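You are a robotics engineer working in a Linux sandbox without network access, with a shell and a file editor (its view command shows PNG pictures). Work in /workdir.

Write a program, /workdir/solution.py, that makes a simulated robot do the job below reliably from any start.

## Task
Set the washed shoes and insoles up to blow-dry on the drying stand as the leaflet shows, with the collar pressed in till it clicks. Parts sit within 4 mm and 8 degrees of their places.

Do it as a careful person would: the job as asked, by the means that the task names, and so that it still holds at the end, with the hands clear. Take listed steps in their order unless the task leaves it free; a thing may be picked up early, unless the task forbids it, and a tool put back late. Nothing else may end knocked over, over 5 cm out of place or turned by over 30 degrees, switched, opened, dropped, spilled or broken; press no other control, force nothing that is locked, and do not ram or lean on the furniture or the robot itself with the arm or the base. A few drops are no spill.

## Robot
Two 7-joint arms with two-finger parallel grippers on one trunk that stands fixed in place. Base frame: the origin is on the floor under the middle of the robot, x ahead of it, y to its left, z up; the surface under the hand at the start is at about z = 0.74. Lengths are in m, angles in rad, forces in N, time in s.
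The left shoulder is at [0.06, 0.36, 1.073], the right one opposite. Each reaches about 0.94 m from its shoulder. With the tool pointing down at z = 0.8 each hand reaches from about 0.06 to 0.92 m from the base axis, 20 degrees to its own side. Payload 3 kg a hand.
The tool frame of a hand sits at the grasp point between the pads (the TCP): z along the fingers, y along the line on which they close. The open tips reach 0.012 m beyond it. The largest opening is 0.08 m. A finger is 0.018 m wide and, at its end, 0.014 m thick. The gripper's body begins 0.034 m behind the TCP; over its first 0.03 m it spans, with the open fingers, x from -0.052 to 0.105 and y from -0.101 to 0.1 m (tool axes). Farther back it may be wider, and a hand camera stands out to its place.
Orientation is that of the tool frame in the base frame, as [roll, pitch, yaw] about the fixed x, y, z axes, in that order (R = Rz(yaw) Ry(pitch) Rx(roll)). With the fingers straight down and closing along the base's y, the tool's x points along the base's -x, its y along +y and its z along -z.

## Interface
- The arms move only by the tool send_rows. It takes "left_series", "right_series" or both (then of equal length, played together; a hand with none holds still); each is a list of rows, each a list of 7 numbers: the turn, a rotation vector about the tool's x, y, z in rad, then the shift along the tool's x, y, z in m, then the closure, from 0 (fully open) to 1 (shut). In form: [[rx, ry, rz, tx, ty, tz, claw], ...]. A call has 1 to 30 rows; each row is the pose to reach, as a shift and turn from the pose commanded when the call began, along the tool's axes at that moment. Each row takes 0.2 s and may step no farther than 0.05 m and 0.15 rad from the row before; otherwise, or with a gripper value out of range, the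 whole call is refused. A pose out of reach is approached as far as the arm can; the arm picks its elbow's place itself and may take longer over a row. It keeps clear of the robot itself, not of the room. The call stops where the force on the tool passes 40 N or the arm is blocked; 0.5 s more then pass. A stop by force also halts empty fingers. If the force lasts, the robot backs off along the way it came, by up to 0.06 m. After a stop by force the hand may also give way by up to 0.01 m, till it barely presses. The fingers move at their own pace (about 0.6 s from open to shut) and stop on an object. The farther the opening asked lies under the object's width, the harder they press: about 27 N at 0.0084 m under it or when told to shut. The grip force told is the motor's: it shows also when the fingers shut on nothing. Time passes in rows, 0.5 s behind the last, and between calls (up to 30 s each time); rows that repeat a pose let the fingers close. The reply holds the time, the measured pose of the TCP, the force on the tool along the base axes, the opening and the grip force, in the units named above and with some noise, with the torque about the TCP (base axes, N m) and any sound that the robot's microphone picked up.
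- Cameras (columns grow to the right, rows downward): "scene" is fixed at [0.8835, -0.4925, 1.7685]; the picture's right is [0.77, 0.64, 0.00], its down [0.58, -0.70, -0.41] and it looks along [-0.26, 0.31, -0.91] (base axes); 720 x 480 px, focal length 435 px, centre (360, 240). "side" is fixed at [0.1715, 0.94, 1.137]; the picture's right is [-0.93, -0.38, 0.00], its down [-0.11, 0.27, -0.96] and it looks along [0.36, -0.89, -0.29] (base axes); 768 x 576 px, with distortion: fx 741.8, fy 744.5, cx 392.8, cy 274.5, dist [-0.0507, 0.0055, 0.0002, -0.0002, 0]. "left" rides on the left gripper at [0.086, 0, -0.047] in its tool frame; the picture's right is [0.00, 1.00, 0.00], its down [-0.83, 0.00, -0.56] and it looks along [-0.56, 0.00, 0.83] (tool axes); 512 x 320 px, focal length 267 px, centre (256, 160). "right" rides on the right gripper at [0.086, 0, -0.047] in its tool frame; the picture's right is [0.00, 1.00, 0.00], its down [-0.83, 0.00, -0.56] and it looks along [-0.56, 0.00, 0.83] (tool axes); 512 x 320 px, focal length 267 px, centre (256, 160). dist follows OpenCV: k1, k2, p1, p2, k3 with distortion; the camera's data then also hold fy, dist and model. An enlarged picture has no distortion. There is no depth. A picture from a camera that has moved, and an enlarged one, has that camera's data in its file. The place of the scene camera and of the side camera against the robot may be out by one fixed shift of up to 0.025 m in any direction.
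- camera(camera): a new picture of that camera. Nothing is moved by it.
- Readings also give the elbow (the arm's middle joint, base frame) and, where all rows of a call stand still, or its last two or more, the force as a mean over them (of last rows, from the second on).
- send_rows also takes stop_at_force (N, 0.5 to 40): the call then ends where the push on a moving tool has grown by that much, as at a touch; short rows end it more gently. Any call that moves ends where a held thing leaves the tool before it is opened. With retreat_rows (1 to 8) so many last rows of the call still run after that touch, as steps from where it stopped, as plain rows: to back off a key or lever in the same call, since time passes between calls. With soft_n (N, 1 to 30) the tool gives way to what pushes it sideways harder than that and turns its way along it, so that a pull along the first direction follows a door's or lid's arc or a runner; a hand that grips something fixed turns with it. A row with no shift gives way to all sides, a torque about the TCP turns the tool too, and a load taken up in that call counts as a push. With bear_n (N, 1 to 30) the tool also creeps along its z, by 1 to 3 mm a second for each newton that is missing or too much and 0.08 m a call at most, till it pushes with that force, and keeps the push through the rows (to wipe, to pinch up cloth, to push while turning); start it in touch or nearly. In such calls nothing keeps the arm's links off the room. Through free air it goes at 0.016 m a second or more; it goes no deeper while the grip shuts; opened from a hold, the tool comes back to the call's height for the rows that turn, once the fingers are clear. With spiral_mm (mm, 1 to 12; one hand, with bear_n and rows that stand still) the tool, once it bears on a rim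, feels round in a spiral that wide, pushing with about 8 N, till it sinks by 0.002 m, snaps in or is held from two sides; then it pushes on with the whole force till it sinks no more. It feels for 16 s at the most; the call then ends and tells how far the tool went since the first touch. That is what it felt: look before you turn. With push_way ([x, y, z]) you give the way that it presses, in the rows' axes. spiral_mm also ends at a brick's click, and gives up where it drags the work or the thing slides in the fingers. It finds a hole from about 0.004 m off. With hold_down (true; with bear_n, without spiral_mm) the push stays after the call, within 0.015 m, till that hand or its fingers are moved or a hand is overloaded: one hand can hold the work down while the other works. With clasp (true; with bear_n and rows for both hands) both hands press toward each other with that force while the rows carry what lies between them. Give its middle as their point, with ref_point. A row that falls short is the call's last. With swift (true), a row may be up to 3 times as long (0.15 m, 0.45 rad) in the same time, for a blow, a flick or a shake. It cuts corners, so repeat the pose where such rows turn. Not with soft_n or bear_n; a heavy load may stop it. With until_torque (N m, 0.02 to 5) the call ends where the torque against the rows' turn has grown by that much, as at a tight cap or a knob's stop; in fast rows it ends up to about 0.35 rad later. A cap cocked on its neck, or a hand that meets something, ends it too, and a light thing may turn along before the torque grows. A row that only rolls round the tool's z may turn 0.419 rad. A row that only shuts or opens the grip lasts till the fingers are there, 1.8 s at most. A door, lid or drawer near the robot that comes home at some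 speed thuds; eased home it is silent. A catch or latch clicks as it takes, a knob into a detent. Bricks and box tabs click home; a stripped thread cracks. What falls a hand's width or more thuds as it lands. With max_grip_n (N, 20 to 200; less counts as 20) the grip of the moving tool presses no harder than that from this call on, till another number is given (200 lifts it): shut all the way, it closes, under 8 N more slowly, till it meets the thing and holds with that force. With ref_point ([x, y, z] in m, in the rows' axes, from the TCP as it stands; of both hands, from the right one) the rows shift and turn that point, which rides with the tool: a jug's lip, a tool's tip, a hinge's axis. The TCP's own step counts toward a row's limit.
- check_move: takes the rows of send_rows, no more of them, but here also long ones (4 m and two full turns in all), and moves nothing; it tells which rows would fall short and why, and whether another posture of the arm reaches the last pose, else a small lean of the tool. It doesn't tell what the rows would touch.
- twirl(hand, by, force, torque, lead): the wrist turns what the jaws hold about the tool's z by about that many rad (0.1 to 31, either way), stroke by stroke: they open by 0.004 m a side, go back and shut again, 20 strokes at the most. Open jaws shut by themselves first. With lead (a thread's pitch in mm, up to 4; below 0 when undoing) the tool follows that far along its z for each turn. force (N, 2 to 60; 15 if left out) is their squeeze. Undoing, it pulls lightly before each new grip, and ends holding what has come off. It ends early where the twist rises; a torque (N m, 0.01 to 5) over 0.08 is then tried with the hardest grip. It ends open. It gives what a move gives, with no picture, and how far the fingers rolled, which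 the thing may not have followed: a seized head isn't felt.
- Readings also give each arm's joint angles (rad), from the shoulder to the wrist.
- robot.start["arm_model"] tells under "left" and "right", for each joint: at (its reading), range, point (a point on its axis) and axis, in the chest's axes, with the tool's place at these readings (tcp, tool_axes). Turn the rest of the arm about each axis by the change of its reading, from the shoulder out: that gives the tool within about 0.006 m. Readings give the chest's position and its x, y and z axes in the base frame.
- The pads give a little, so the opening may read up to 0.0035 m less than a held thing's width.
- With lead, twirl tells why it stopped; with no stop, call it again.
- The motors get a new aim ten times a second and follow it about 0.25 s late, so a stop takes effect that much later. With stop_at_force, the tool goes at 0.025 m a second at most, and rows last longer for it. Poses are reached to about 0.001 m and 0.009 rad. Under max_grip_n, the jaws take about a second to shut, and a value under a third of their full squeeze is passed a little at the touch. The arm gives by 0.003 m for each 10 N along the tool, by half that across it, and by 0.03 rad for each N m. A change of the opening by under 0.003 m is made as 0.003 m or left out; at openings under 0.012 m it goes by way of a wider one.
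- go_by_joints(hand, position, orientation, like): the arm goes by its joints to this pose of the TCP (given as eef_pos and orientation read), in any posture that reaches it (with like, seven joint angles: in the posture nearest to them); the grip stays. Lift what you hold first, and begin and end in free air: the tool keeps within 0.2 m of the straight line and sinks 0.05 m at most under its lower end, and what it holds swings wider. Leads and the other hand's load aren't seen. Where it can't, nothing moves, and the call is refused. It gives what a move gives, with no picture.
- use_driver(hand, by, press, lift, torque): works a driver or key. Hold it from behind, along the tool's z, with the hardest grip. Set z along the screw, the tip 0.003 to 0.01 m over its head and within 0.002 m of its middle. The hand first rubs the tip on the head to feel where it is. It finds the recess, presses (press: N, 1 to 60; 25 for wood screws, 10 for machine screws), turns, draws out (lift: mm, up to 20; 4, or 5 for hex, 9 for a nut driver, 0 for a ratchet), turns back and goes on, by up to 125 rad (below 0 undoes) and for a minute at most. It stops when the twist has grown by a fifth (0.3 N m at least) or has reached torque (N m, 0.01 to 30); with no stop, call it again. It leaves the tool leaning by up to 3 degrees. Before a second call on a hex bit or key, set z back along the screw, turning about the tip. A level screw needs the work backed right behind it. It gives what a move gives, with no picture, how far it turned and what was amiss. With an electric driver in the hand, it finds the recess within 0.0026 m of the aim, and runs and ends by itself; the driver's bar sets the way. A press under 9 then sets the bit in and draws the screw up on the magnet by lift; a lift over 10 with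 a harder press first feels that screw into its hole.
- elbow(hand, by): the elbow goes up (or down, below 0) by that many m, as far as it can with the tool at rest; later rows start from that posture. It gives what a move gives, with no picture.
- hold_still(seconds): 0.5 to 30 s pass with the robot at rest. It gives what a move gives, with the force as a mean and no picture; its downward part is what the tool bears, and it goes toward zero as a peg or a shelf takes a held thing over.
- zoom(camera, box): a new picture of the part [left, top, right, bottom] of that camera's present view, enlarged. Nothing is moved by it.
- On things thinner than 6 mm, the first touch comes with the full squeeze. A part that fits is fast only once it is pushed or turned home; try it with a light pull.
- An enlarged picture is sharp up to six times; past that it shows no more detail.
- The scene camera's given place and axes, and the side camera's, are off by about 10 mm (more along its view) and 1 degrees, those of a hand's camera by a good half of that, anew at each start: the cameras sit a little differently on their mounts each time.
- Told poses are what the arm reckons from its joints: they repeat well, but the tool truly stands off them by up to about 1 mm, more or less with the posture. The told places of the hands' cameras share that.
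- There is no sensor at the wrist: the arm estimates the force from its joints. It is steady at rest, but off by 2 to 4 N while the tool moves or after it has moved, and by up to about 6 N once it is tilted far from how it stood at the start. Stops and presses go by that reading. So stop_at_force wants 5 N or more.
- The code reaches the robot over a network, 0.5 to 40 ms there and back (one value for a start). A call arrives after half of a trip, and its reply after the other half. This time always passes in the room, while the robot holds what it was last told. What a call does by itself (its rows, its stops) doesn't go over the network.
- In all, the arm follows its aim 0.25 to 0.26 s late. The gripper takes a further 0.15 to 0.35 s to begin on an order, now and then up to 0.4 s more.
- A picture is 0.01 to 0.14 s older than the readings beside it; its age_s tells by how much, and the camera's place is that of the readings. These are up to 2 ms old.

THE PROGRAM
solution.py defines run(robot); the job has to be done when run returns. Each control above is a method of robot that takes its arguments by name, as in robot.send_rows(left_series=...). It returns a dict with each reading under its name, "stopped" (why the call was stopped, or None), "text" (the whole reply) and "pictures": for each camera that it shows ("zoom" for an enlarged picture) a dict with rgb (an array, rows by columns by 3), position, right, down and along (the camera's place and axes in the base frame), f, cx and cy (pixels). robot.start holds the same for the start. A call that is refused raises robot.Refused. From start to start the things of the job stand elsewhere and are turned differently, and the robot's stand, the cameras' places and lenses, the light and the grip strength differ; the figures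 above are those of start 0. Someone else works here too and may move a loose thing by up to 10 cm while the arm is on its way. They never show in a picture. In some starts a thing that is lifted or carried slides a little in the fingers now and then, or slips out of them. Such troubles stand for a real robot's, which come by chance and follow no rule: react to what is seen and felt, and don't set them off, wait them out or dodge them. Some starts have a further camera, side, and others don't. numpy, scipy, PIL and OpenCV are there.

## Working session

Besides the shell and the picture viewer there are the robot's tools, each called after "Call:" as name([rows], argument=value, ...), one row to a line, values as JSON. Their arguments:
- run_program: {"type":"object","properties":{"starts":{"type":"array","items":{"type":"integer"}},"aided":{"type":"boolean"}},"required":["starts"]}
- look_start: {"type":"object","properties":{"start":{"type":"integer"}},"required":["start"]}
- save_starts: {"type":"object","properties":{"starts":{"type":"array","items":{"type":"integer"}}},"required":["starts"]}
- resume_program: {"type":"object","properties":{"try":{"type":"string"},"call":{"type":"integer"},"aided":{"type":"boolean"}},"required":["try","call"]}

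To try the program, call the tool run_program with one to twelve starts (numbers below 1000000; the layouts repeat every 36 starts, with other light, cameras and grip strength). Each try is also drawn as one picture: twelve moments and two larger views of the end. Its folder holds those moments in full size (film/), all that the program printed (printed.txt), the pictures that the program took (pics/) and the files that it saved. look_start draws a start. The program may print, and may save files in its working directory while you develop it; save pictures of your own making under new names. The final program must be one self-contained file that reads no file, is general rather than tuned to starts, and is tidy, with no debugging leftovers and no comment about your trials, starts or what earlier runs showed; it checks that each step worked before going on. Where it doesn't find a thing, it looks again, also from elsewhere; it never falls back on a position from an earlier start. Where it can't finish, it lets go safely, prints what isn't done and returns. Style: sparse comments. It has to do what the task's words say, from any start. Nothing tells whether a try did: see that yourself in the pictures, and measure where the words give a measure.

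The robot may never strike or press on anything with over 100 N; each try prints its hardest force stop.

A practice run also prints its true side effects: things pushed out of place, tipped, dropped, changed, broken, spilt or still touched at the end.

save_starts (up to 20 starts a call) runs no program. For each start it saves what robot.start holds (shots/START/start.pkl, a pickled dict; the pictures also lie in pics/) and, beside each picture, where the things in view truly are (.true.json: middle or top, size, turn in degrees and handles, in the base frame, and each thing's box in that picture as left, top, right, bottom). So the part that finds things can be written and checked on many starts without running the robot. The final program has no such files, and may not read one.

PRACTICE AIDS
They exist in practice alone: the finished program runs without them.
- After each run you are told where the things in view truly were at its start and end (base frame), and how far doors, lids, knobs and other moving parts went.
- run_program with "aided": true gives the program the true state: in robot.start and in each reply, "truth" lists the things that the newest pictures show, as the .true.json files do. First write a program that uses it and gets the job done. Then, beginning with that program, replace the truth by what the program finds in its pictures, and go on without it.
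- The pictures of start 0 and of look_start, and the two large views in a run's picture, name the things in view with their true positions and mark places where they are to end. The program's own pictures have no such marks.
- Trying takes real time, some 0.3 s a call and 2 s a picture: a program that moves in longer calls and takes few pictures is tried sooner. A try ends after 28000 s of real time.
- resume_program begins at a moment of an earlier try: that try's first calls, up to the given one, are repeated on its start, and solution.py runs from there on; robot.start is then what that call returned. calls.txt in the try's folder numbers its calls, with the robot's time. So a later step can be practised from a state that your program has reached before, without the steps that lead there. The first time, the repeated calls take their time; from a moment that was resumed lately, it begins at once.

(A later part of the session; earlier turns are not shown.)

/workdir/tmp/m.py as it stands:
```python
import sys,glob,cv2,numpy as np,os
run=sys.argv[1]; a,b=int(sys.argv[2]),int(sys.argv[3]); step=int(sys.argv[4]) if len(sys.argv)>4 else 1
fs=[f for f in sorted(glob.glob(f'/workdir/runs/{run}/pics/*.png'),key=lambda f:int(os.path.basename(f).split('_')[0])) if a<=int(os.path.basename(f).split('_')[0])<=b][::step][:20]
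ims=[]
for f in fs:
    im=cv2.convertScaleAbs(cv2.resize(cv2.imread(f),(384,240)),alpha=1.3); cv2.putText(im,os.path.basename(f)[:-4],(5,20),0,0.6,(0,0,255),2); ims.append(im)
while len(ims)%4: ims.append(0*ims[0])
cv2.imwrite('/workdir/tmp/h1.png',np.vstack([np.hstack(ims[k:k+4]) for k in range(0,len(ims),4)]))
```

```bash
cd /workdir && sed -n 300,640p src/g_job.py
```

```text
    """One attempt to carry the held thing to where and to leave it there.

    short is how far that pose lies above the seat, depth how far the thing is then sunk in, and slack how far from
    that pose it counts as arrived.
    watched tells whether the other hand has a view from the side; it is None until that hand is called.
    """

    def __init__(self, job, arm, stop, where):
        self.job, self.arm, self.thing, self.seat, self.base = job, arm, arm.held, stop.seat, stop.base
        self.local, self.watched = inv(self.frame) @ where, None
        self.short = max(self.local[2, 3] - stop.seat.local[2, 3], 0) if stop.seat else 0
        self.depth = stop.seat.depth - self.short if stop.seat else 0
        self.way = where[:3, 2] if self.depth else UP
        self.slack = 4 if self.thing.kind is COLLAR else 6 if self.depth else 9

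    @property
    def frame(self):
        return self.base.T if self.base else np.eye(4)

    def above(self, height):
        return shift(*(height * self.way)) @ self.frame @ self.local @ self.arm.grip

    @property
    def left(self):
        return dot(self.arm.T[:3, 3] - self.above(0)[:3, 3], self.way)

    @property
    def on_rim(self):
        return self.left > self.depth - 4 > 0

    def check_room(self):
        arm, T = self.arm, self.above(0)
        if self.job.room(self.thing).gap(arm.side, T, arm.gap) < -2 or np.isinf(strain(arm.side, T, 719)):
            raise Mishap(f'the {self.thing.kind.name} has turned too far in the fingers')

    def check_base(self):
        """Corrects the base's place as far as the hand's camera shows it."""
        base = self.base
        if base:
            view = self.arm.picture()
            shown = len(view.outline(base, self.job.others(base))[0])
            if shown > 80 and self.job.track(base, [view], (2, 2, 0, 0, 0, 0.006)) < 0.45:
                raise Mishap(f'the {base.kind.name} is not where it was', base)

    def side_view(self):
        """The other hand's picture. An insole is free along its slot, so the slot is measured in it as well."""
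        view = self.arm.partner.picture(self.thing, 35)
        if self.thing.kind is INSOLE and self.base:
            self.job.track(self.base, [view], (2, 0, 0, 0, 0, 0))
        return view

    def measure(self):
        self.job.check_grip(self.arm)
        if self.arm.unsure and self.watched is None:
            self.watched = self.job.call_helper(self.arm)
        if self.watched:
            self.job.look_across(self.arm, self.side_view())
        self.check_room()

    def bear(self, force, **options):
        self.arm.play([self.arm.T] * 8, bear_n=force, push_way=(-self.way @ self.arm.T[:3, :3]).tolist(), **options)

    def rise(self, by):
        self.arm.line(shift(*(by * self.way)) @ self.arm.T, 8)

    def aim(self, height):
        self.check_base()
        self.measure()
        if self.arm.feel(self.above(height), 12):
            raise Jam(f'the {self.thing.kind.name} met something on its way down')
        self.arm.settle(self.above(height))

    def lower(self):
        """Feels its way down, slowest at the rim, and gives way to the sides where it sticks; True if it arrives."""
        if not (self.on_rim and self.arm.feel(self.above(self.depth - 4), 6, 1)):
            self.arm.feel(self.above(0 if self.short > 1 else -3), 7)
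        log('touch: left', round(self.left, 1))
        if self.left > 3:
            self.measure()
        before = np.inf
        while self.depth and self.slack - 1 < self.left < before - 2:
            before = self.left
            self.bear(9, soft_n=5)
            log('bear: left', round(self.left, 1), 'off', six(inv(self.above(self.left)) @ self.arm.T))
        return abs(self.left) < self.slack

    def realign(self):
        """Lines the thing up anew as the other hand sees it, but does not pull out what has entered and may cling."""
        if self.on_rim:
            self.rise(4)
        self.arm.unsure = True
        self.check_base()
        self.measure()
        self.arm.feel(self.above(self.left), 15)
        return self.lower()

    def feel_round(self):
        """Searches for the opening in a spiral and goes on down from where it is found."""
        if not self.on_rim or self.thing.kind is INSOLE:
            return False
        self.bear(9, spiral_mm=3)
        log('spiral: left', round(self.left, 1), 'off', six(inv(self.above(self.left)) @ self.arm.T))
        self.local[:2, 3] = (inv(self.frame) @ self.thing.T)[:2, 3]
        return abs(self.left) < self.slack or not self.on_rim and self.lower()

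    def sink(self):
        """An insole that went in leaning may jump when let go, so it is straightened and lowered if there is room."""
        arm, home, room = self.arm, self.frame @ self.seat.local, self.job.room(self.thing)
        lean = np.degrees(np.arcsin((inv(home) @ self.thing.T)[2, 1]))
        for rise, angle in itertools.product((0, 2, 4), np.linspace(np.copysign(5.5, lean), lean, 4)):
            T = home @ shift(z=10 + rise) @ turn(x=angle) @ shift(z=-10) @ arm.grip
            if np.isfinite(strain(arm.side, T)) and room.gap(arm.side, T, arm.gap) > 0:
                log('SINK', rise, angle)
                arm.feel(T, 9)
                return

    def swivel(self):
        """Turns the dryer round where it stands in the collar, if there is room for the hand and the handle."""
        arm, home, room = self.arm, self.frame @ self.local, self.job.room(self.thing)
        head, yaw = arm.load[apply(inv(home) @ arm.T, arm.load)[:, 2] > 60], heading_of(inv(home) @ self.thing.T)
        for start in (yaw, yaw - np.copysign(360, yaw)):
            poses = [home @ turn(z=a) @ shift(z=2) @ arm.grip for a in np.linspace(start, 0, 2 + int(abs(start) / 12))]
            if all(np.isfinite(strain(arm.side, T)) and room.gap(arm.side, T, arm.gap, head) > 4 for T in poses):
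                for T in poses:
                    if arm.feel(T, 14):
                        break
                    log('  swivel', round(heading_of(inv(home) @ self.thing.T)), arm.force, arm.joints[2], arm.gap)
                return

    def carry(self):
        arm, thing, depth = self.arm, self.thing, self.depth
        self.job.aim = arm.side, self.above(0)
        if self.seat is SEATS[-1] and apart(thing.T, self.frame @ self.local)[0] < 6:
            self.swivel()
        there = np.less(apart(thing.T, self.frame @ self.local), NEAR).all() and self.left < 4
        if there:
            arm.settle(shift(z=2) @ arm.T)
            heights = [2]
        else:
            self.check_room()
            self.job.lift(arm)
            self.job.go(arm, self.above(depth + 35))
            heights = [depth + 12, depth + (12 if thing.kind is INSOLE else 5)]
        try:
            for height in heights:
                self.aim(height)
            if not (self.lower() or depth and (self.realign() or self.feel_round())):
                raise Jam(f'the {thing.kind.name} does not go down into its place')
        except Mishap:
            if arm.held and there and thing.kind is SPOUT:
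                log('LEFT ON')
                return self.job.setbacks.append(self.job.aim)
            if arm.held and self.left < depth + 20:
                self.rise(depth + 20 - self.left)
            raise

    def release(self, opening):
        """Presses the thing home, lets go and looks at how it sits.

        The dryer is let go by degrees: if it tips over with a jolt, it can lever the collar out.
        """
        arm, thing, seat = self.arm, self.thing, self.seat
        if seat and seat.push > 7:
            self.bear(seat.push)
        if seat in SEATS[-2:] and not self.job.clicked:
            self.bear(30)
        if self.short > 1 and thing.kind is INSOLE:
            self.sink()
        log('put: left', round(self.left, 1))
        arm.held = None
        thing.T = self.frame @ (seat.local @ turn(z=heading_of(self.local)) @ seat.sag if seat else self.local)
        for step in arm.gap + np.array([-3.5, 2.5, 12] if thing.kind is DRYER and seat else [12]):
            arm.open(min(opening, step))
        arm.line(arm.T @ shift(z=-STANDOFF), 12)
        self.check_base()
        self.job.watch(thing, [arm.picture(thing), self.side_view()] if self.watched else [arm.picture(thing)])


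class Job(Scene):
    def __init__(self, robot):
        super().__init__(robot)
        self.tries, self.done, self.failures = dict.fromkeys(SEATS, 0), set(), 0

    @property
    def clicked(self):
        """The collar snaps as its catch takes and pops if it comes free."""
        return self.sounds[-1:] == ['snap']

    def filled(self, seat):
        """Whether the seat holds its thing. What was found right once is allowed a wider error of measurement."""
        if seat.kind is COLLAR:
            return self.clicked and bool(self.sitter(seat, ROUGHLY))
        if self.sitter(seat, seat.leeway * (1.3 if seat in self.done else 1)):
            self.done.add(seat)
            return True
        self.done.discard(seat)
        return False

    def next_seats(self):
        """The open seats of the first unfinished step, or of a held thing's step if it has something to go on.

        After several tries a rough fit has to do.
        """
        steps = [[seat for seat in seats
                  if not (self.filled(seat) or self.tries[seat] > 3 and self.sitter(seat, ROUGHLY))] for seats in STEPS]
        for before, seats in zip([[], *STEPS], steps):
            if seats and seats[0].kind in [thing.kind for thing in self.held()]:
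                if all(self.sitter(seat, ROUGHLY) for seat in before):
                    return seats
        return next(filter(None, steps), [])

    def free_spots(self, thing, room):
        """Up to four places in the middle of the table that have room for the thing."""
        spots, chosen = itertools.product(range(420, 700, 45), range(-360, 361, 45)), []
        for spot in sorted(spots, key=lambda s: abs(s[0] - 540) + abs(s[1])):
            if len(chosen) < 4 and all(length(np.subtract(spot, other)) > 120 for other in chosen):
                if room.to_things([(*spot, 15)], 200) > thing.mesh.radius + 25:
                    chosen.append(spot)
        return chosen

    def stations(self, thing, room):
        """Places where the thing can be put down to be taken anew."""
        kind, stops = thing.kind, []
        if kind is INSOLE:
            rack = self.all(RACK)[0]
            return [Stop(kind, [rack.T @ seat.local @ twin], 0, seat, rack) for seat in IN_RACK for twin in RACK.twins
                    if room.to_things(apply(rack.T @ seat.local, [(0, 0, 35)])) > 10]
        yaws = (0,) if kind.round else range(0, 360 // len(kind.twins), 30)
        for spot, yaw, rest in itertools.product(self.free_spots(thing, room), yaws, kind.rests):
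            T = turn(z=yaw) @ rest
            stops.append(Stop(kind, [shift(*(spot - apply(T, thing.mesh.centre)[:2])) @ T]))
        if kind is DRYER:
            sockets = [(self.all(HOLDER)[0], IN_HOLDER)] + [(self.stand, IN_COLLAR)] * self.clicked
            stops += [Stop(kind, [base.T @ seat.local @ shift(z=z) @ spin for z in (0, 8, 16)], (0, 1, 2), seat, base)
                      for base, seat in sockets for spin in SPINS]
        return stops

    def goal(self, seat):
        home = self.stand.T @ seat.local
        if seat.kind is not INSOLE:
            return Stop(seat.kind, [home], seat=seat, base=self.stand)
        leans = span(21, 3)
        sunk = np.minimum(20, 2.1 / np.tan(np.radians(abs(leans) + 0.01)))
        return Stop(INSOLE, [home @ shift(z=20 - d / 2) @ turn(x=a) @ shift(z=-d / 2) for a, d in zip(leans, sunk)],
                    (leans / 5) ** 2 + 2 * (sunk < 19), seat, self.stand)

    def plan(self, thing, goal, *without):
        """The cost and the carries: direct if that is easy, else by way of a station or of the other hand.

        A spout that is on is only turned in place: if it were pulled off, its joiner would come along.
        """
        kind, room, source, own = thing.kind, self.room(thing, *without), Stop(thing.kind, [thing.T]), []
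        if thing.on_edge:
            leans = span(21, 3)
            poses = [thing.level @ shift(z=10) @ turn(x=lean) @ shift(z=-10) for lean in leans]
            source = Stop(kind, poses, (leans / 3) ** 2, actual=thing.T)
        for arm in self.arms.values():
            if arm.held:
                source, own = InHand(arm), [Grasp(arm.grip, arm.grasp.width, 8, 0, arm.grasp.spare)]
        best = cheapest(room, kind.holds() + own, [source, goal], np.inf)
        if kind is SPOUT and goal.seat and self.sitter(goal.seat, NEAR if best[1] else ROUGHLY):
            return best
        for enough, spare, start in ((28, False, source), (50, True, source), (50, True, Handover(kind, source))):
            if best[0] > enough:
                stops = [start, goal, *self.stations(thing, room)]
                best = min(best, cheapest(room, kind.holds(spare) + own, stops, best[0]), key=first)
        return best

    def watch(self, thing, views):
        """Fits the thing to a close picture of one hand or of both, and raises Mishap if it isn't there."""
        spread, least = ((4 * (len(views) > 1), 2, 0, 0.08, 0, 0.02), 0.3) if thing.on_edge else (None, 0.5)
        if self.track(thing, views, spread) < least:
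            raise Mishap(f'the {thing.kind.name} is not where it was', thing)

    def take(self, arm, thing, where, grasp, opening):
        """Grips the thing as if it lay at where; False if it has moved so far that a new plan is needed."""
        def frame():
            return thing.level if thing.on_edge else thing.T

        seen_as, T = inv(frame()) @ where, where @ grasp.T
        self.aim, arm.opening = (arm.side, T), opening
        self.go(arm, T @ shift(z=-STANDOFF))
        for look in range(6):
            self.watch(thing, [arm.picture(thing)])
            before, T = T, frame() @ seen_as @ grasp.T
            if np.greater(apart(T, where @ grasp.T), (8, 8)).any():
                return False
            arm.line(T @ shift(z=-45 if look else -55))
            if look and np.less(apart(T, before), (2.5, 3)).all():
                break
        racked = thing.on_edge and self.rack_of(thing)
        self.grip(arm, thing, T, grasp)
        if racked:
            self.ease(arm, racked)
        return True

    def rack_of(self, insole):
        return next((rack for rack in self.all(RACK) if length(rack.middle - insole.middle) < 50), None)

    def ease(self, arm, rack):
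        """An insole that leans outward jams in the rack, so it is set upright, which draws the rack a little nearer."""
        insole = arm.held
        lean = np.degrees(np.arcsin(insole.T[2, 1]))
        way = -np.sign(lean) * insole.level[:3, 1]
        if abs(lean) > 7 and dot(way, insole.middle - rack.middle) > 0:
            angle = min(abs(lean) - 4, 10)
            pull = shift(*3.5 * angle * way)
            upright = insole.T @ shift(z=10) @ turn(x=-np.sign(lean) * angle) @ shift(z=-10)
            for thing in [rack] + [other for other in self.others(insole) if other.on_edge and self.rack_of(other)]:
                thing.T = pull @ thing.T
            log('EASE', lean, pull[:3, 3])
            arm.line(pull @ upright @ arm.grip, 3)

    def grip(self, arm, thing, T, grasp):
        """Goes in along the fingers to T, shuts them and checks the hold."""
        opening, upright = arm.opening, thing.T[2, 2] > 0.9999 and thing.kind is not INSOLE
        arm.settle(T @ shift(z=-45))
        stopped = arm.feel(T, 9)
        if apply(T, hand_corners(opening))[:, 2].min() < 2.5:
            stopped = stopped or arm.feel(shift(z=-4) @ T, 6)
            arm.settle(shift(z=0.7) @ arm.T if stopped else T)
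        if apart(arm.T, T)[0] > 3.5:
            raise Mishap(f'the hand met something on its way to the {thing.kind.name}', thing)
        grip = grasp.T @ shift(z=(inv(T) @ arm.T)[2, 3])
        arm.open(0)
        arm.held, arm.grasp, arm.grip, arm.seen, arm.width = thing, grasp, grip, None, arm.gap
        arm.unsure, arm.strange = thing.kind is INSOLE, False
        if not arm.grips(grasp) or abs(arm.gap - grasp.width) > 6 or self.check_grip(arm) < 0.3:
            arm.held = None
            arm.open(opening)
            raise Mishap(f'the {thing.kind.name} is not well between the fingers', thing)
        if upright:
            arm.unsure |= max(apart(arm.grip, grip)) > 4
            arm.grip, thing.T = grip, arm.T @ inv(grip)

    def fit_held(self, arm, view, starts, spread):
        """The share of the held thing's outline that is found from the best of these starts, and the grip there."""
        thing, others = arm.held, self.others(arm.held)
        found = best_fit(thing, [view], others, starts, spread, arm.T, 0.9)
        if thing.kind is DRYER and found < 0.9:
            found = best_fit(thing, [view], others, thing.T @ DRYER.alike, spread, arm.T)
```

```bash
cd /workdir && ls runs/079_start255/pics | awk -F_ '$1>=455 && $1<=515' | tr '\n' ' '; python3 tmp/m.py 079_start255 455 515
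```

```text
456_zoom.json 456_zoom.png 458_zoom.json 458_zoom.png 466_zoom.json 466_zoom.png 470_right.json 470_right.png 471_zoom.json 471_zoom.png 476_right.json 476_right.png 477_zoom.json 477_zoom.png 483_zoom.json 483_zoom.png 488_right.json 488_right.png 489_zoom.json 489_zoom.png 496_zoom.json 496_zoom.png 498_zoom.json 498_zoom.png 505_zoom.json 505_zoom.png 510_right.json 510_right.png 511_zoom.json 511_zoom.png 
```

View /workdir/tmp/h1.png

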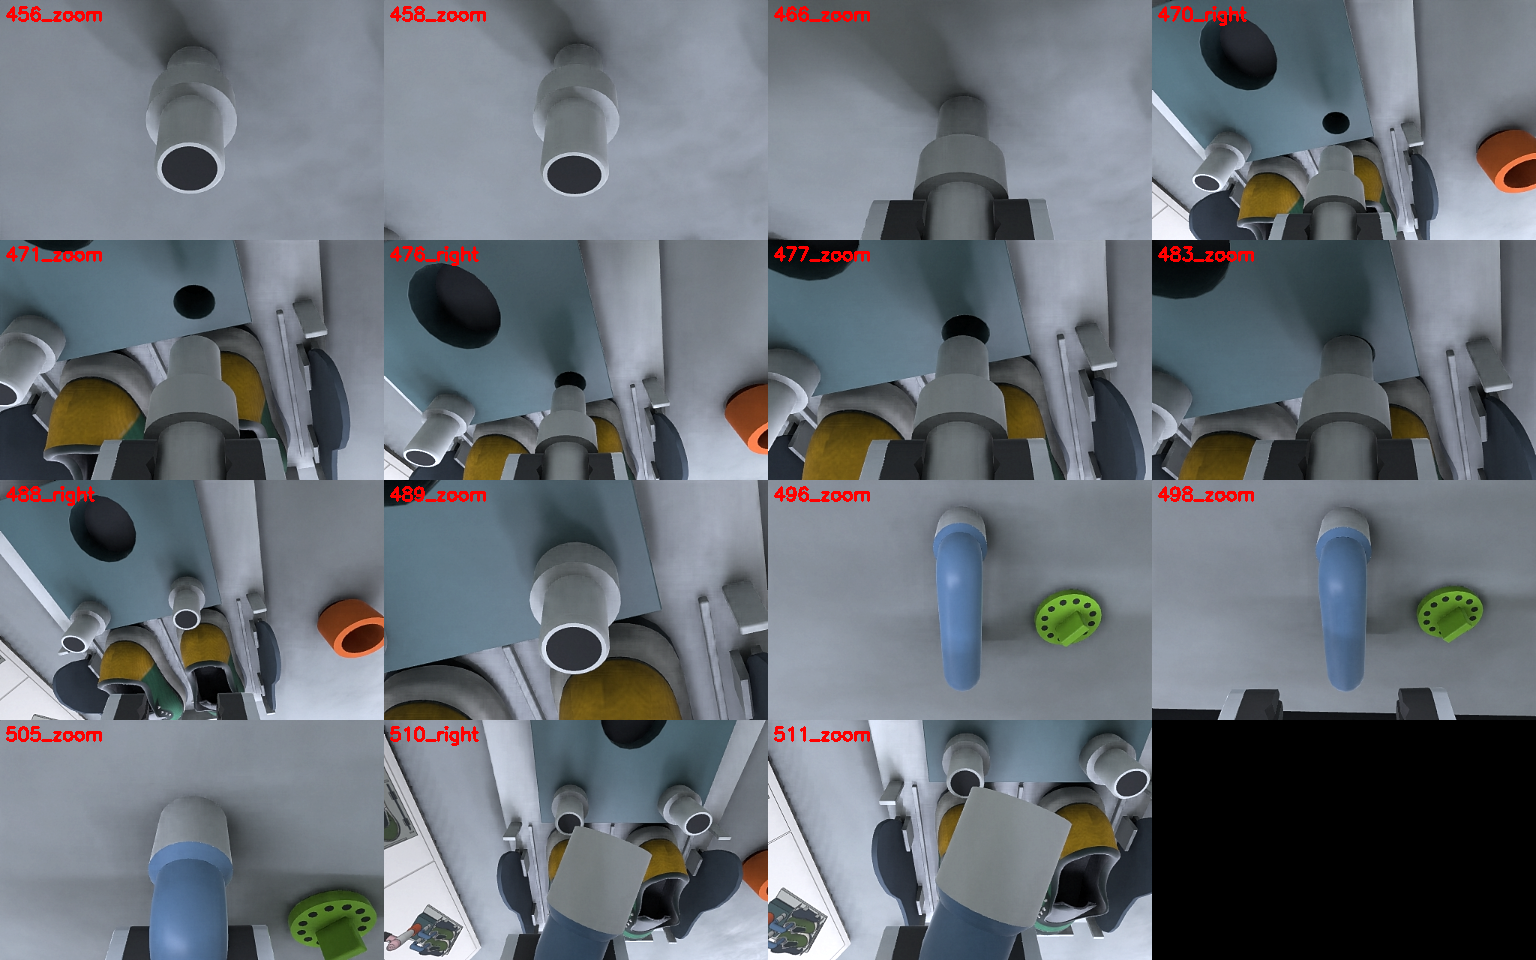

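```bash
cd /workdir && python3 tmp/m.py 079_start255 510 560; sed -n 500,550p runs/079_start255/calls.txt | cut -c1-200; grep -n "^\[4[6-9][0-9] \|^\[500 " runs/079_start255/log.txt | cut -c1-250
```

```text
500 644.2 s zoom
501 647.5 s send_rows
502 650.0 s send_rows
503 652.5 s go_by_joints
504 653.2 s send_rows
505 656.8 s send_rows
506 659.4 s send_rows
507 660.8 s go_by_joints
508 660.8 s camera
509 663.4 s send_rows
510 664.7 s send_rows
511 666.2 s go_by_joints
512 666.2 s camera
513 668.8 s send_rows
514 669.8 s send_rows
515 669.8 s camera
516 680.8 s send_rows
517 683.4 s send_rows
518 684.9 s go_by_joints
519 685.8 s send_rows
520 685.9 s camera
521 688.5 s send_rows
522 690.0 s go_by_joints
523 691.3 s send_rows
524 691.4 s camera
525 694.0 s send_rows
526 695.5 s go_by_joints
527 696.6 s send_rows
528 696.6 s camera
529 705.6 s send_rows
530 708.2 s send_rows
531 709.8 s go_by_joints
532 710.5 s send_rows
533 710.6 s camera
534 713.2 s send_rows
535 714.5 s send_rows
536 715.7 s go_by_joints
537 715.7 s camera
538 719.1 s send_rows
539 720.2 s send_rows
540 720.2 s camera
541 726.0 s go_by_joints
542 727.9 s send_rows
543 729.6 s send_rows
544 730.7 s go_by_joints
545 732.3 s send_rows
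546 733.8 s send_rows
547 735.3 s send_rows
548 736.7 s send_rows
549 739.6 s send_rows
550 741.8 s send_rows
239:[460 586s]   open right 0 -> gap 20.5 F [-1.8  2.6 -1.7] q [ 0.43  0.24  0.02  2.75 -0.02  0.16 -2.72]
240:[461 586s]  grip spout q 0.80 delta [ 0.7 -0.1 -0.6  0.2  0.6 -0. ]
241:[461 586s] PUT [672.8  25.7  56.    0.   -0.  -88.5] tool [673.2   8.7 103.3  -0.    0.   91.5] F [-1.8  2.6 -1.7]
242:[466 592s]  fit stand 1 q 0.76 [628.   54.5  -0.    0.   -0.  -88.6] moved 0.5 0.1
243:[467 592s] regrip 0.3 0.43 [-0.5 -0.5 15.1  1.2  6.8 -0. ]
244:[467 592s] ADOPT
245:[469 599s]   unwind left None [-0.36 -0.71  0.66  2.72  0.14  0.87 -0.65] -> [ 0.29 -0.57  0.02  2.71 -0.4   0.91 -0.24] off 0.3
246:[471 603s]   unwind left None [-0.08 -0.09  0.8   2.51 -1.02  0.41  1.65] -> [ 0.66 -0.06  0.07  2.5  -1.1   0.45  1.69] off 0.6
247:[473 604s] across spout 0.45 [-7.7 -0.  -7.  -0.  -0.5 -0. ] 
248:[478 611s]  fit stand 1 q 0.78 [627.9  54.7  -0.    0.   -0.  -88.6] moved 0.2 0.0
249:[479 611s] regrip 0.39 0.52 [ 3.   0.2 23.5  1.3  5.2  4. ]
250:[479 611s] ADOPT
251:[480 611s] across spout 0.43 [ 2.2  0.   6.  -0.  -0.6 -0. ] 
252:[486 624s]   rows {'stop_at_force': 7} F [ 0.1  2.3 -2. ] gap 0.0196 STOP stopped in row 5 (right hand): FORCE []
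253:[486 624s] touch: left 8.8
254:[487 624s] regrip 0.4 0.57 [-1.7 -0.4 -0.8  0.3 12.1 -0.1]
255:[487 624s] ADOPT
256:[488 624s] across spout 0.4 [-6.4 -0.  14.9 -0.   9.6  0. ] 
257:[489 630s]   rows {'bear_n': 9, 'soft_n': 5} F [-2.8 -1.4  8.3] gap 0.0196 STOP  []
258:[489 630s] bear: left 8.6 off [ 0.3 -1.2 -0.2  0.  11.7 -0.3]
259:[490 630s]  fit stand 1 q 0.75 [627.7  54.8  -0.    0.   -0.  -88.5] moved 0.2 0.1
260:[491 630s] regrip 0.53 0.56 [-2.   0.1  0.4  0.2  1.6 -0.5]
261:[492 630s] across spout 0.43 [-4.5  0.  13.9 -0.  -0.8 -0. ] 
262:[494 637s]   rows {'stop_at_force': 7} F [ 0.4  0.6 -3.1] gap 0.0196 STOP stopped in row 2 (right hand): FORCE []
263:[494 637s] touch: left -0.2
264:[495 640s]   rows {'bear_n': 10} F [-4.6 -4.8  8.2] gap 0.0198 STOP  []
265:[495 640s] put: left -6.0
266:[496 642s]   open right 31.8 -> gap 31.7 F [ 0.4  2.  -1.7] q [ 0.33  0.7   0.17  1.61  0.45  0.78 -1.53]
267:[498 644s]  fit stand 1 q 0.81 [628.2  54.5  -0.    0.   -0.  -88.6] moved 0.6 0.1
268:[500 644s]  fit spout 2 q 0.50 [673.1  24.9  52.8  -0.   -5.3 -89.3] moved 0.9 1.5
269:[500 644s] MISHAP the spout is not where it was
```

View /workdir/tmp/h1.png

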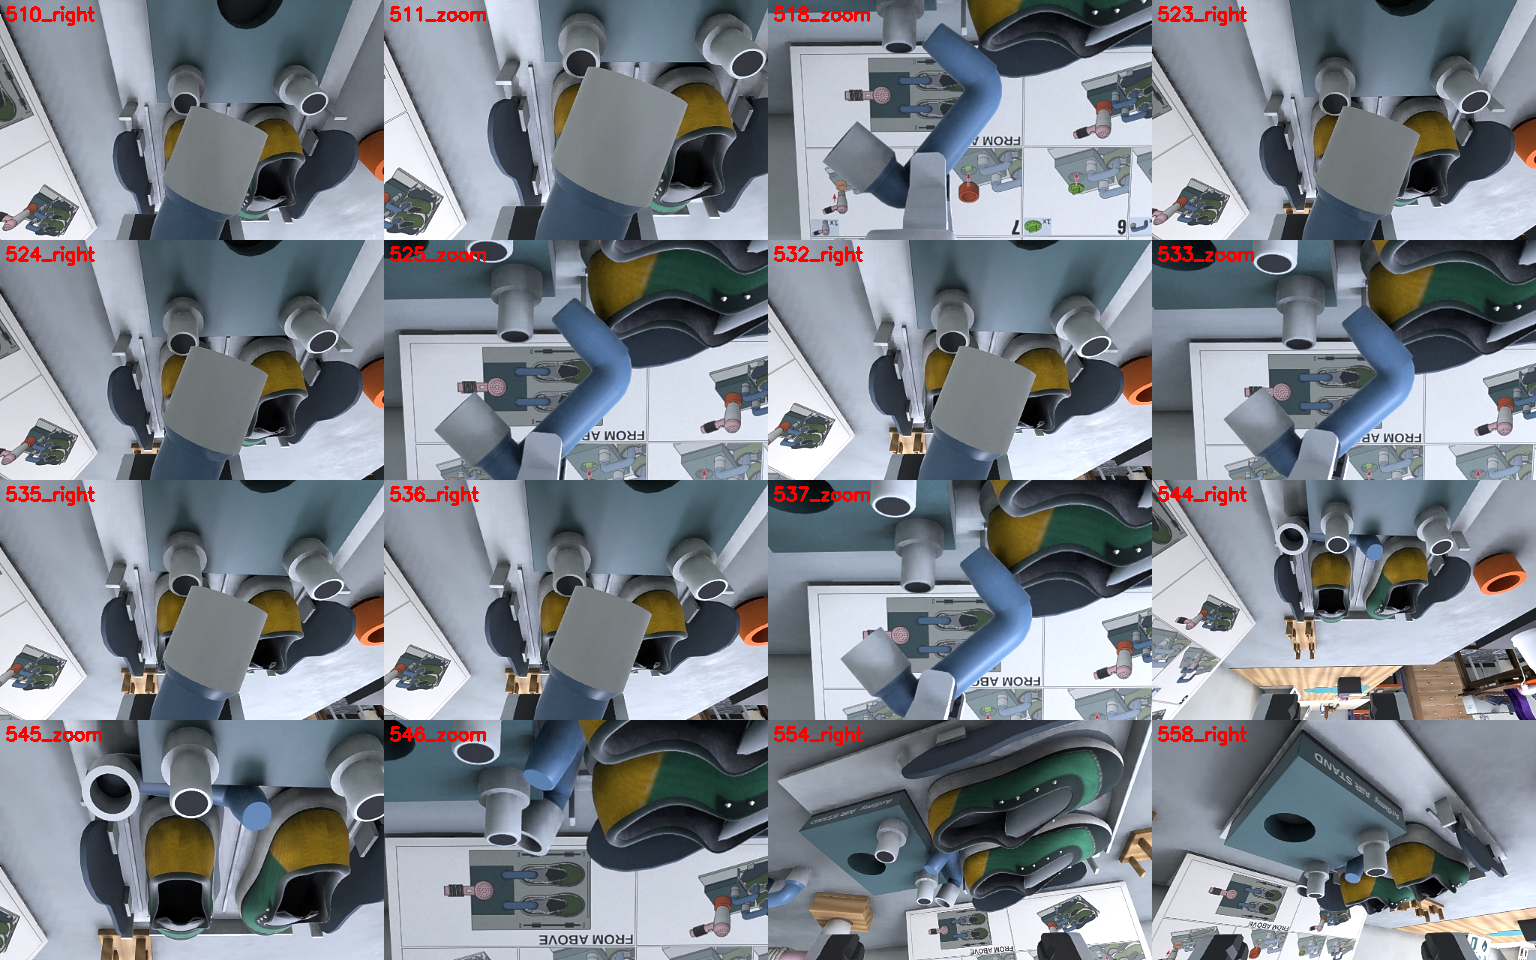

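```bash
cd /workdir && grep -h " across " runs/07[0-9]_start*/log.txt runs/06[0-9]_start*/log.txt 2>/dev/null | awk '{k=$4; q=$5; b=int(q*10)/10; n[k" "b]++} END{for(x in n) print x, n[x]}' | sort | awk '{if($1!=p){printf "\n%s:",$1;p=$1} printf " %s:%s",$2,$3}'; echo; for f in runs/0[5-7][0-9]_start*/log.txt; do awk -v f=$f '/ across /{if($5<0.6) print f, $1, $4, $5}' $f; done | awk '{k=$1" "$3; a[k]=a[k]" "$2$4} END{for(x in a) print x, a[x]}' | sed 's/runs\///; s/\/log.txt//; s/\[\([0-9]*\)0\./[\1 ./g' | sort | cut -c1-200
```

```text
cartridge: 0.9:2
collar: 0.6:1 0.8:2 0.9:4
dryer: 0.6:11 0.7:31 0.8:74 0.9:11
insole: 0.1:1 0.3:1 0.4:1 0.5:1 0.6:4 0.7:8 0.8:123 0.9:174 1:3
joiner: 0.8:3 0.9:9
shoe: 0.5:2 0.6:8 0.7:8 0.8:21 0.9:2
spout: 0.4:4 0.8:5 0.9:2
073_start223 shoe  [135 .56
073_start227 shoe  [181 .51
073_start232 insole  [802 .43 [809 .58 [851 .11 [856 .39
079_start255 spout  [473 .45 [480 .43 [488 .4 [492 .43
```

```bash
cd /workdir && cat src/b_arm.py | sed -n 75,213p; cat src/c_vision.py | sed -n 60,173p
```

```text
              ((-10.5, g + 3, -34), (10.5, g + 26, -17))]
    other = [((a[0], -b[1], a[2]), (b[0], -a[1], b[2])) for a, b in finger]
    return np.array([*finger, *other, ((-20, -101, -55), (20, 101, -34)), ((-32, -103, -100), (32, 103, -55)),
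                     ((-53, -19, -82), (-20, 19, -43)), ((20, -24, -100), (112, 24, -35)),
                     ((-55, -55, -290), (55, 55, -100))], float)


def hand_corners(opening):
    boxes = hand_boxes(opening)
    return np.vstack([boxes[:, pick, (0, 1, 2)] for pick in itertools.product((0, 1), repeat=3)])


@functools.cache
def hand_mesh(opening):
    """The hand without its wrist, in the tool frame."""
    return Mesh(*[block(*(low + high)[:2] / 2, *(high - low)[:2] / 2, (low[2], high[2]), 'w')
                  for low, high in hand_boxes(opening)[:-1]])


def hand_gap(points, opening):
    """The least distance, up to 30 mm, from the hand to points given in the tool frame."""
    points = points[(points[:, 2] < 42) & (points[:, 2] > -320) & (abs(points[:, 1]) < 133)
                    & (abs(points[:, 0] - 28) < 114)]
    gap = 30.0
    for low, high in hand_boxes(opening):
        outside = np.maximum(low - points, points - high)
        outside = outside[outside.max(1) < gap]
        if len(outside):
            gap = min(gap, (length(np.maximum(outside, 0)) + np.minimum(outside.max(1), 0)).min())
    return gap


class Arm:
    """grip is the tool's pose in the frame of the held thing; seen is the same as the hand's camera makes it out.

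    width is the gap at which the fingers first held it.
    unsure tells that the other hand should look at it too, and strange that this hand did not recognise it.
    """

    def __init__(self, robot, side, sounds):
        self.robot, self.side, self.sounds, self.partner = robot, side, sounds, None
        self.mount, self.white, self.opening = np.eye(4), None, WIDE
        self.held = self.grasp = self.grip = self.seen = self.width = None
        self.unsure = self.strange = False
        self.read(robot.start)

    def read(self, reply, lost=False):
        side = self.side
        self.T = pose(Rotation.from_euler('xyz', reply[side + '_orientation']).as_matrix(),
                      1000 * np.array(reply[side + '_eef_pos']) - TABLE)
        self.gap = 1000 * reply[side + '_finger_gap']
        self.force = np.array(reply[side + '_contact_force'])
        self.joints = np.array(reply[side + '_joint angles'])
        self.sounds += re.findall(r'\b(snap|pop)\b', reply['text'])
        if self.held:
            self.held.T = self.T @ inv(self.grip)
            if lost or not self.grips(self.grasp):
                thing, self.held = self.held, None
                raise Slip(f'the {thing.kind.name} slipped out of the fingers', thing)

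    def play(self, poses, **options):
        """Runs through up to 30 poses and returns the reply."""
        steps = [untwist(inv(self.T) @ T) for T in poses[:30]]
        rows = [[*map(float, six[3:]), *map(float, six[:3] / 1000), 1 - self.opening / WIDE] for six in steps]
        reply = self.robot.send_rows(**{self.side + '_series': rows}, **options)
        self.read(reply, 'left the tool' in (reply['stopped'] or ''))
        self.partner.read(reply)
        return reply

    def follow(self, poses):
        """Runs through the poses and raises Mishap if that is cut short."""
        for start in range(0, len(poses), 26):
            part = poses[start:start + 26]
            stopped = self.play(between(self.T, part[0], 45, 8) + part[1:])['stopped']
            if stopped or np.greater(apart(self.T, part[-1]), (24, 10)).any():
                raise Mishap(f'the {self.side} arm did not get there: {stopped or "out of reach"}')

    def line(self, T, step=20):
        self.follow(between(self.T, T, step, 6))

    def settle(self, T):
        for _ in range(3):
            distance, angle = apart(self.T, T)
            if distance < 0.3 and angle < 0.2:
                break
            self.follow(between(self.T, T, 10, 3) + [T])

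    def feel(self, T, force, step=4):
        """Moves slowly towards T and tells whether it met something on the way."""
        return bool(self.play(between(self.T, T, step, 3), stop_at_force=force)['stopped'])

    def open(self, opening):
        self.opening = float(np.clip(opening, 0, WIDE))
        self.play([self.T] * 3)

    @property
    def load(self):
        """Points on the held thing, in the tool frame."""
        return apply(inv(self.grip), self.held.mesh.cloud[::3]) if self.held else None

    def grips(self, grasp):
        return self.gap > max(1.2, 0.7 * grasp.width - 2)

    def assume(self, T):
        """Goes by the joints, if it can, into the posture with the elbow up for the tool pose."""
        with contextlib.suppress(self.robot.Refused):
            self.read(self.robot.go_by_joints(
                hand=self.side, position=((T[:3, 3] + TABLE) / 1000).tolist(),
                orientation=Rotation.from_matrix(T[:3, :3]).as_euler('xyz').tolist(),
                like=posture(self.side, T)[0].tolist()))

    def untangle(self):
        """If the wrist has wound up to the end of a joint, lifts the arm from the shoulder and straightens it aloft."""
        if max(abs(self.joints[4]), abs(self.joints[6] + 0.785)) < 2.8:
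            return
        shoulder = SHOULDER[self.side]
        axis = unit(np.cross(self.T[:3, 3] - shoulder, UP))
        swing = shift(*shoulder) @ twist(np.r_[0, 0, 0, 0.09 * axis]) @ shift(*-shoulder)
        for _ in range(15):
            if self.T[2, 3] < 370:
                self.play(between(self.T, swing @ self.T, 10, 6), stop_at_force=15)
                log('  rise', self.T[:3, 3], self.joints)
        if self.T[2, 3] > 250:
            self.assume(shift(520, shoulder[1] / 2, 400) @ DOWN)

    def picture(self, thing=None, margin=15):
        """A picture of the hand's camera, enlarged to the thing if one is given."""
        if thing is not None:
            points = apply(inv(self.T @ self.mount @ CAMERA) @ thing.T, thing.mesh.vertices)
            depth = np.maximum(points[:, 2:], 20)
            pixels = np.clip(points[:, :2] / depth * 266.7, (-256, -160), (256, 160))
            low, high = pixels.min(0), pixels.max(0)
            half = max(((high - low) / 2 + margin * 266.7 / depth.mean()) / (1.6, 1)) * np.array([1.6, 1])
            if half[1] < 130:
                half = np.maximum(half, (64, 40))
                middle = np.clip((low + high) / 2 + (256, 160), half, (512, 320) - half)
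                reply = self.robot.zoom(camera=self.side, box=np.r_[middle - half, middle + half].tolist())
                return View(self, reply['pictures']['zoom'])
        return View(self, self.robot.camera(camera=self.side)['pictures'][self.side])
            return np.zeros((0, 3)), np.zeros((0, 2))
        along = np.diff(self.project(ends)[0], axis=1)[:, 0]
        sizes = length(along) + 1e-6
        total = np.cumsum(sizes)
        marks = np.arange(0, total[-1], max(3, total[-1] / 1200))
        k = np.searchsorted(total, marks)
        points = ends[k, 1] + (ends[k, 0] - ends[k, 1]) * ((total[k] - marks) / sizes[k])[:, None]
        seen = self.sees(points, [thing, *others])
        return points[seen], unit(along[k[seen], ::-1] * (1, -1))

    def edge_offsets(self, pixels, across, reach):
        """How far the nearest edge lies across each pixel, and how distinct it is (0 to 1)."""
        steps = np.arange(-np.ceil(reach) - 2, np.ceil(reach) + 2.1, 0.5)
        profile = sample(self.smooth, pixels[:, None] + across[:, None] * steps[:, None])
        slope = length(profile[:, 2:] - profile[:, :-2])
        before, here, after, steps = slope[:, :-2], slope[:, 1:-1], slope[:, 2:], steps[2:-2]
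        merit = np.sqrt(here) * (here >= after) * (here > before) * np.exp(-0.5 * (steps / (0.6 * reach)) ** 2)
        best = np.arange(len(pixels)), merit.argmax(1)
        before, here, after = before[best], here[best], after[best]
        offsets = steps[best[1]] + 0.5 * np.clip(0.5 * (before - after) / (before - 2 * here + after - 1e-6), -1, 1)
        return offsets, np.minimum(here / 0.8, 1) * (merit[best] > 0) * (here > 0.2)

    def edge_terms(self, thing, others, reach, frame):
        """Least-squares terms that pull the model onto the edges within reach (mm), and the counts of hits and tries.

        The unknowns are the thing's twist in the frame and the turn of the camera about the fingers.
        """
        points, across = self.outline(thing, others)
        if len(points) < 8:
            return np.zeros((9, 10)), np.zeros(2)
        local = apply(inv(self.T), points)
        scale = self.f / np.median(local[:, 2])
        width = max(reach * scale, 2)
        offsets, weights = self.edge_offsets(self.project(points)[0], across, width)
        hits = ((abs(offsets) < max(1.2, 0.8 * scale)) * np.minimum(2 * weights, 1)).sum()
        gain = np.c_[across, -dot(across, local[:, :2]) / local[:, 2]] * self.f / local[:, 2:]
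        gain = gain @ self.T[:3, :3].T
        rows = np.hstack([gain @ frame[:3, :3], np.cross(points - frame[:3, 3], gain) @ frame[:3, :3],
                          np.cross(gain, points - self.tool[:3, 3]) @ self.tool[:3, :3]])
        weights = weights / (1 + (offsets / (0.4 * width)) ** 2) / (0.25 + (0.3 * scale) ** 2)
        weights *= min(0.3, 60 / len(points))
        return rows.T * weights @ np.c_[rows, offsets], np.array([hits, len(points)])


def fit(thing, views, others, reaches, spread, frame=None):
    """Moves the thing's model onto the edges in the views and returns the share of its outline that is found.

    spread tells how far it may shift and turn along the axes of frame; reaches are the search widths in mm.
    """
    lying = frame is None and thing.mesh.lowest(thing.T) < 3
    frame = thing.level if frame is None else frame
    stiffness, total = (np.array(spread) + 1e-6) ** -2.0, np.zeros(6)
    for reach in reaches:
        terms, (hits, tries) = map(sum, zip(*[view.edge_terms(thing, others, reach, frame) for view in views]))
        if lying:
            foot = min(apply(thing.T, thing.mesh.hull), key=lambda point: point[2])
            row = np.r_[UP, np.cross(foot - frame[:3, 3], UP) @ frame[:3, :3], 0, 0, 0, -foot[2]]
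            terms += 25 * np.outer(row[:9], row)
        step = np.linalg.solve(terms[:6, :6] + np.diag(stiffness), terms[:6, 9] - stiffness * total)
        total += step
        thing.T = frame @ twist(step) @ inv(frame) @ thing.T
    return hits / max(tries, 20)


def best_fit(thing, views, others, starts, spread, frame=None, enough=1):
    """Fits from each start in turn till one does well enough, keeps the best pose and returns its share.

    Poses are compared by the length of outline that bears them out, so that none wins by hiding a part.
    """
    fits = []
    for thing.T in starts:
        share = fit(thing, views, others, NARROWING, spread, frame)
        shown = sum(len(view.outline(thing, others)[0]) for view in views)
        fits.append(((share - 0.45 - 0.025 * bool(fits)) * shown ** 0.7, share, thing.T))
        if share > enough:
            break
    _, share, thing.T = max(fits, key=first)
    return share


def locate_fingers(arm, views):
    """Shifts the camera on its mount until the dark pads of the open hand lie where the views show them."""
    view = next(view for view in views if view.arm is arm)
    light = np.mean([view.smooth.sum(2) for view in views if view.arm is arm], 0)
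    rim = np.vstack([np.linspace((9, 49.4, 7.6), (9.1, 49.4, -3.4), 8), np.linspace((9, 43, 9.4), (9, 48, 9.4), 8)])
    outward = np.repeat([(0, 1, 0), (0, 0, 1.4)], 8, 0)
    rim, outward = (np.vstack([half, half * (1, -1, 1)]) for half in (rim, outward))
    for step, count in ((1.4, 15), (0.4, 6), (0.1, 6)):
        shifts = np.array(list(itertools.product(np.arange(-count, count + 1) * step, repeat=3)))
        contrast = 0
        for side in (1, -1):
            points = apply(view.tool, rim + side * max(step, 0.35) * outward - shifts[:, None])
            pixels = view.project(points)[0]
            contrast += side * sample(light, pixels).sum(1)
        arm.mount = shift(*shifts[contrast.argmax()]) @ arm.mount


def calibrate(arms, things, views, reaches):
    """Corrects the turn of the hands' cameras about the fingers together with the poses of the things."""
    stiffness = (np.concatenate([t.spread for t in things] + [[0.015] * 3] * len(arms)) + 1e-6) ** -2.0
    total = np.zeros(len(stiffness))
    for reach in reaches:
        normal, pull = np.diag(stiffness), -stiffness * total
        for (k, thing), view in itertools.product(enumerate(things), views):
            terms = view.edge_terms(thing, [t for t in things if t is not thing], reach, thing.level)[0]
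            unknowns = np.r_[6 * k + np.arange(6), 6 * len(things) + 3 * arms.index(view.arm) + np.arange(3)]
            normal[np.ix_(unknowns, unknowns)] += terms[:, :9] * thing.kind.trust
            pull[unknowns] += terms[:, 9] * thing.kind.trust
        steps = np.linalg.solve(normal, pull)
        total += steps
        for thing, step in zip(things, steps[:6 * len(things)].reshape(-1, 6)):
            thing.T = thing.level @ twist(step) @ inv(thing.level) @ thing.T
        for arm, step in zip(arms, steps[6 * len(things):].reshape(-1, 3)):
            arm.mount = twist(np.r_[0, 0, 0, step]) @ arm.mount
```

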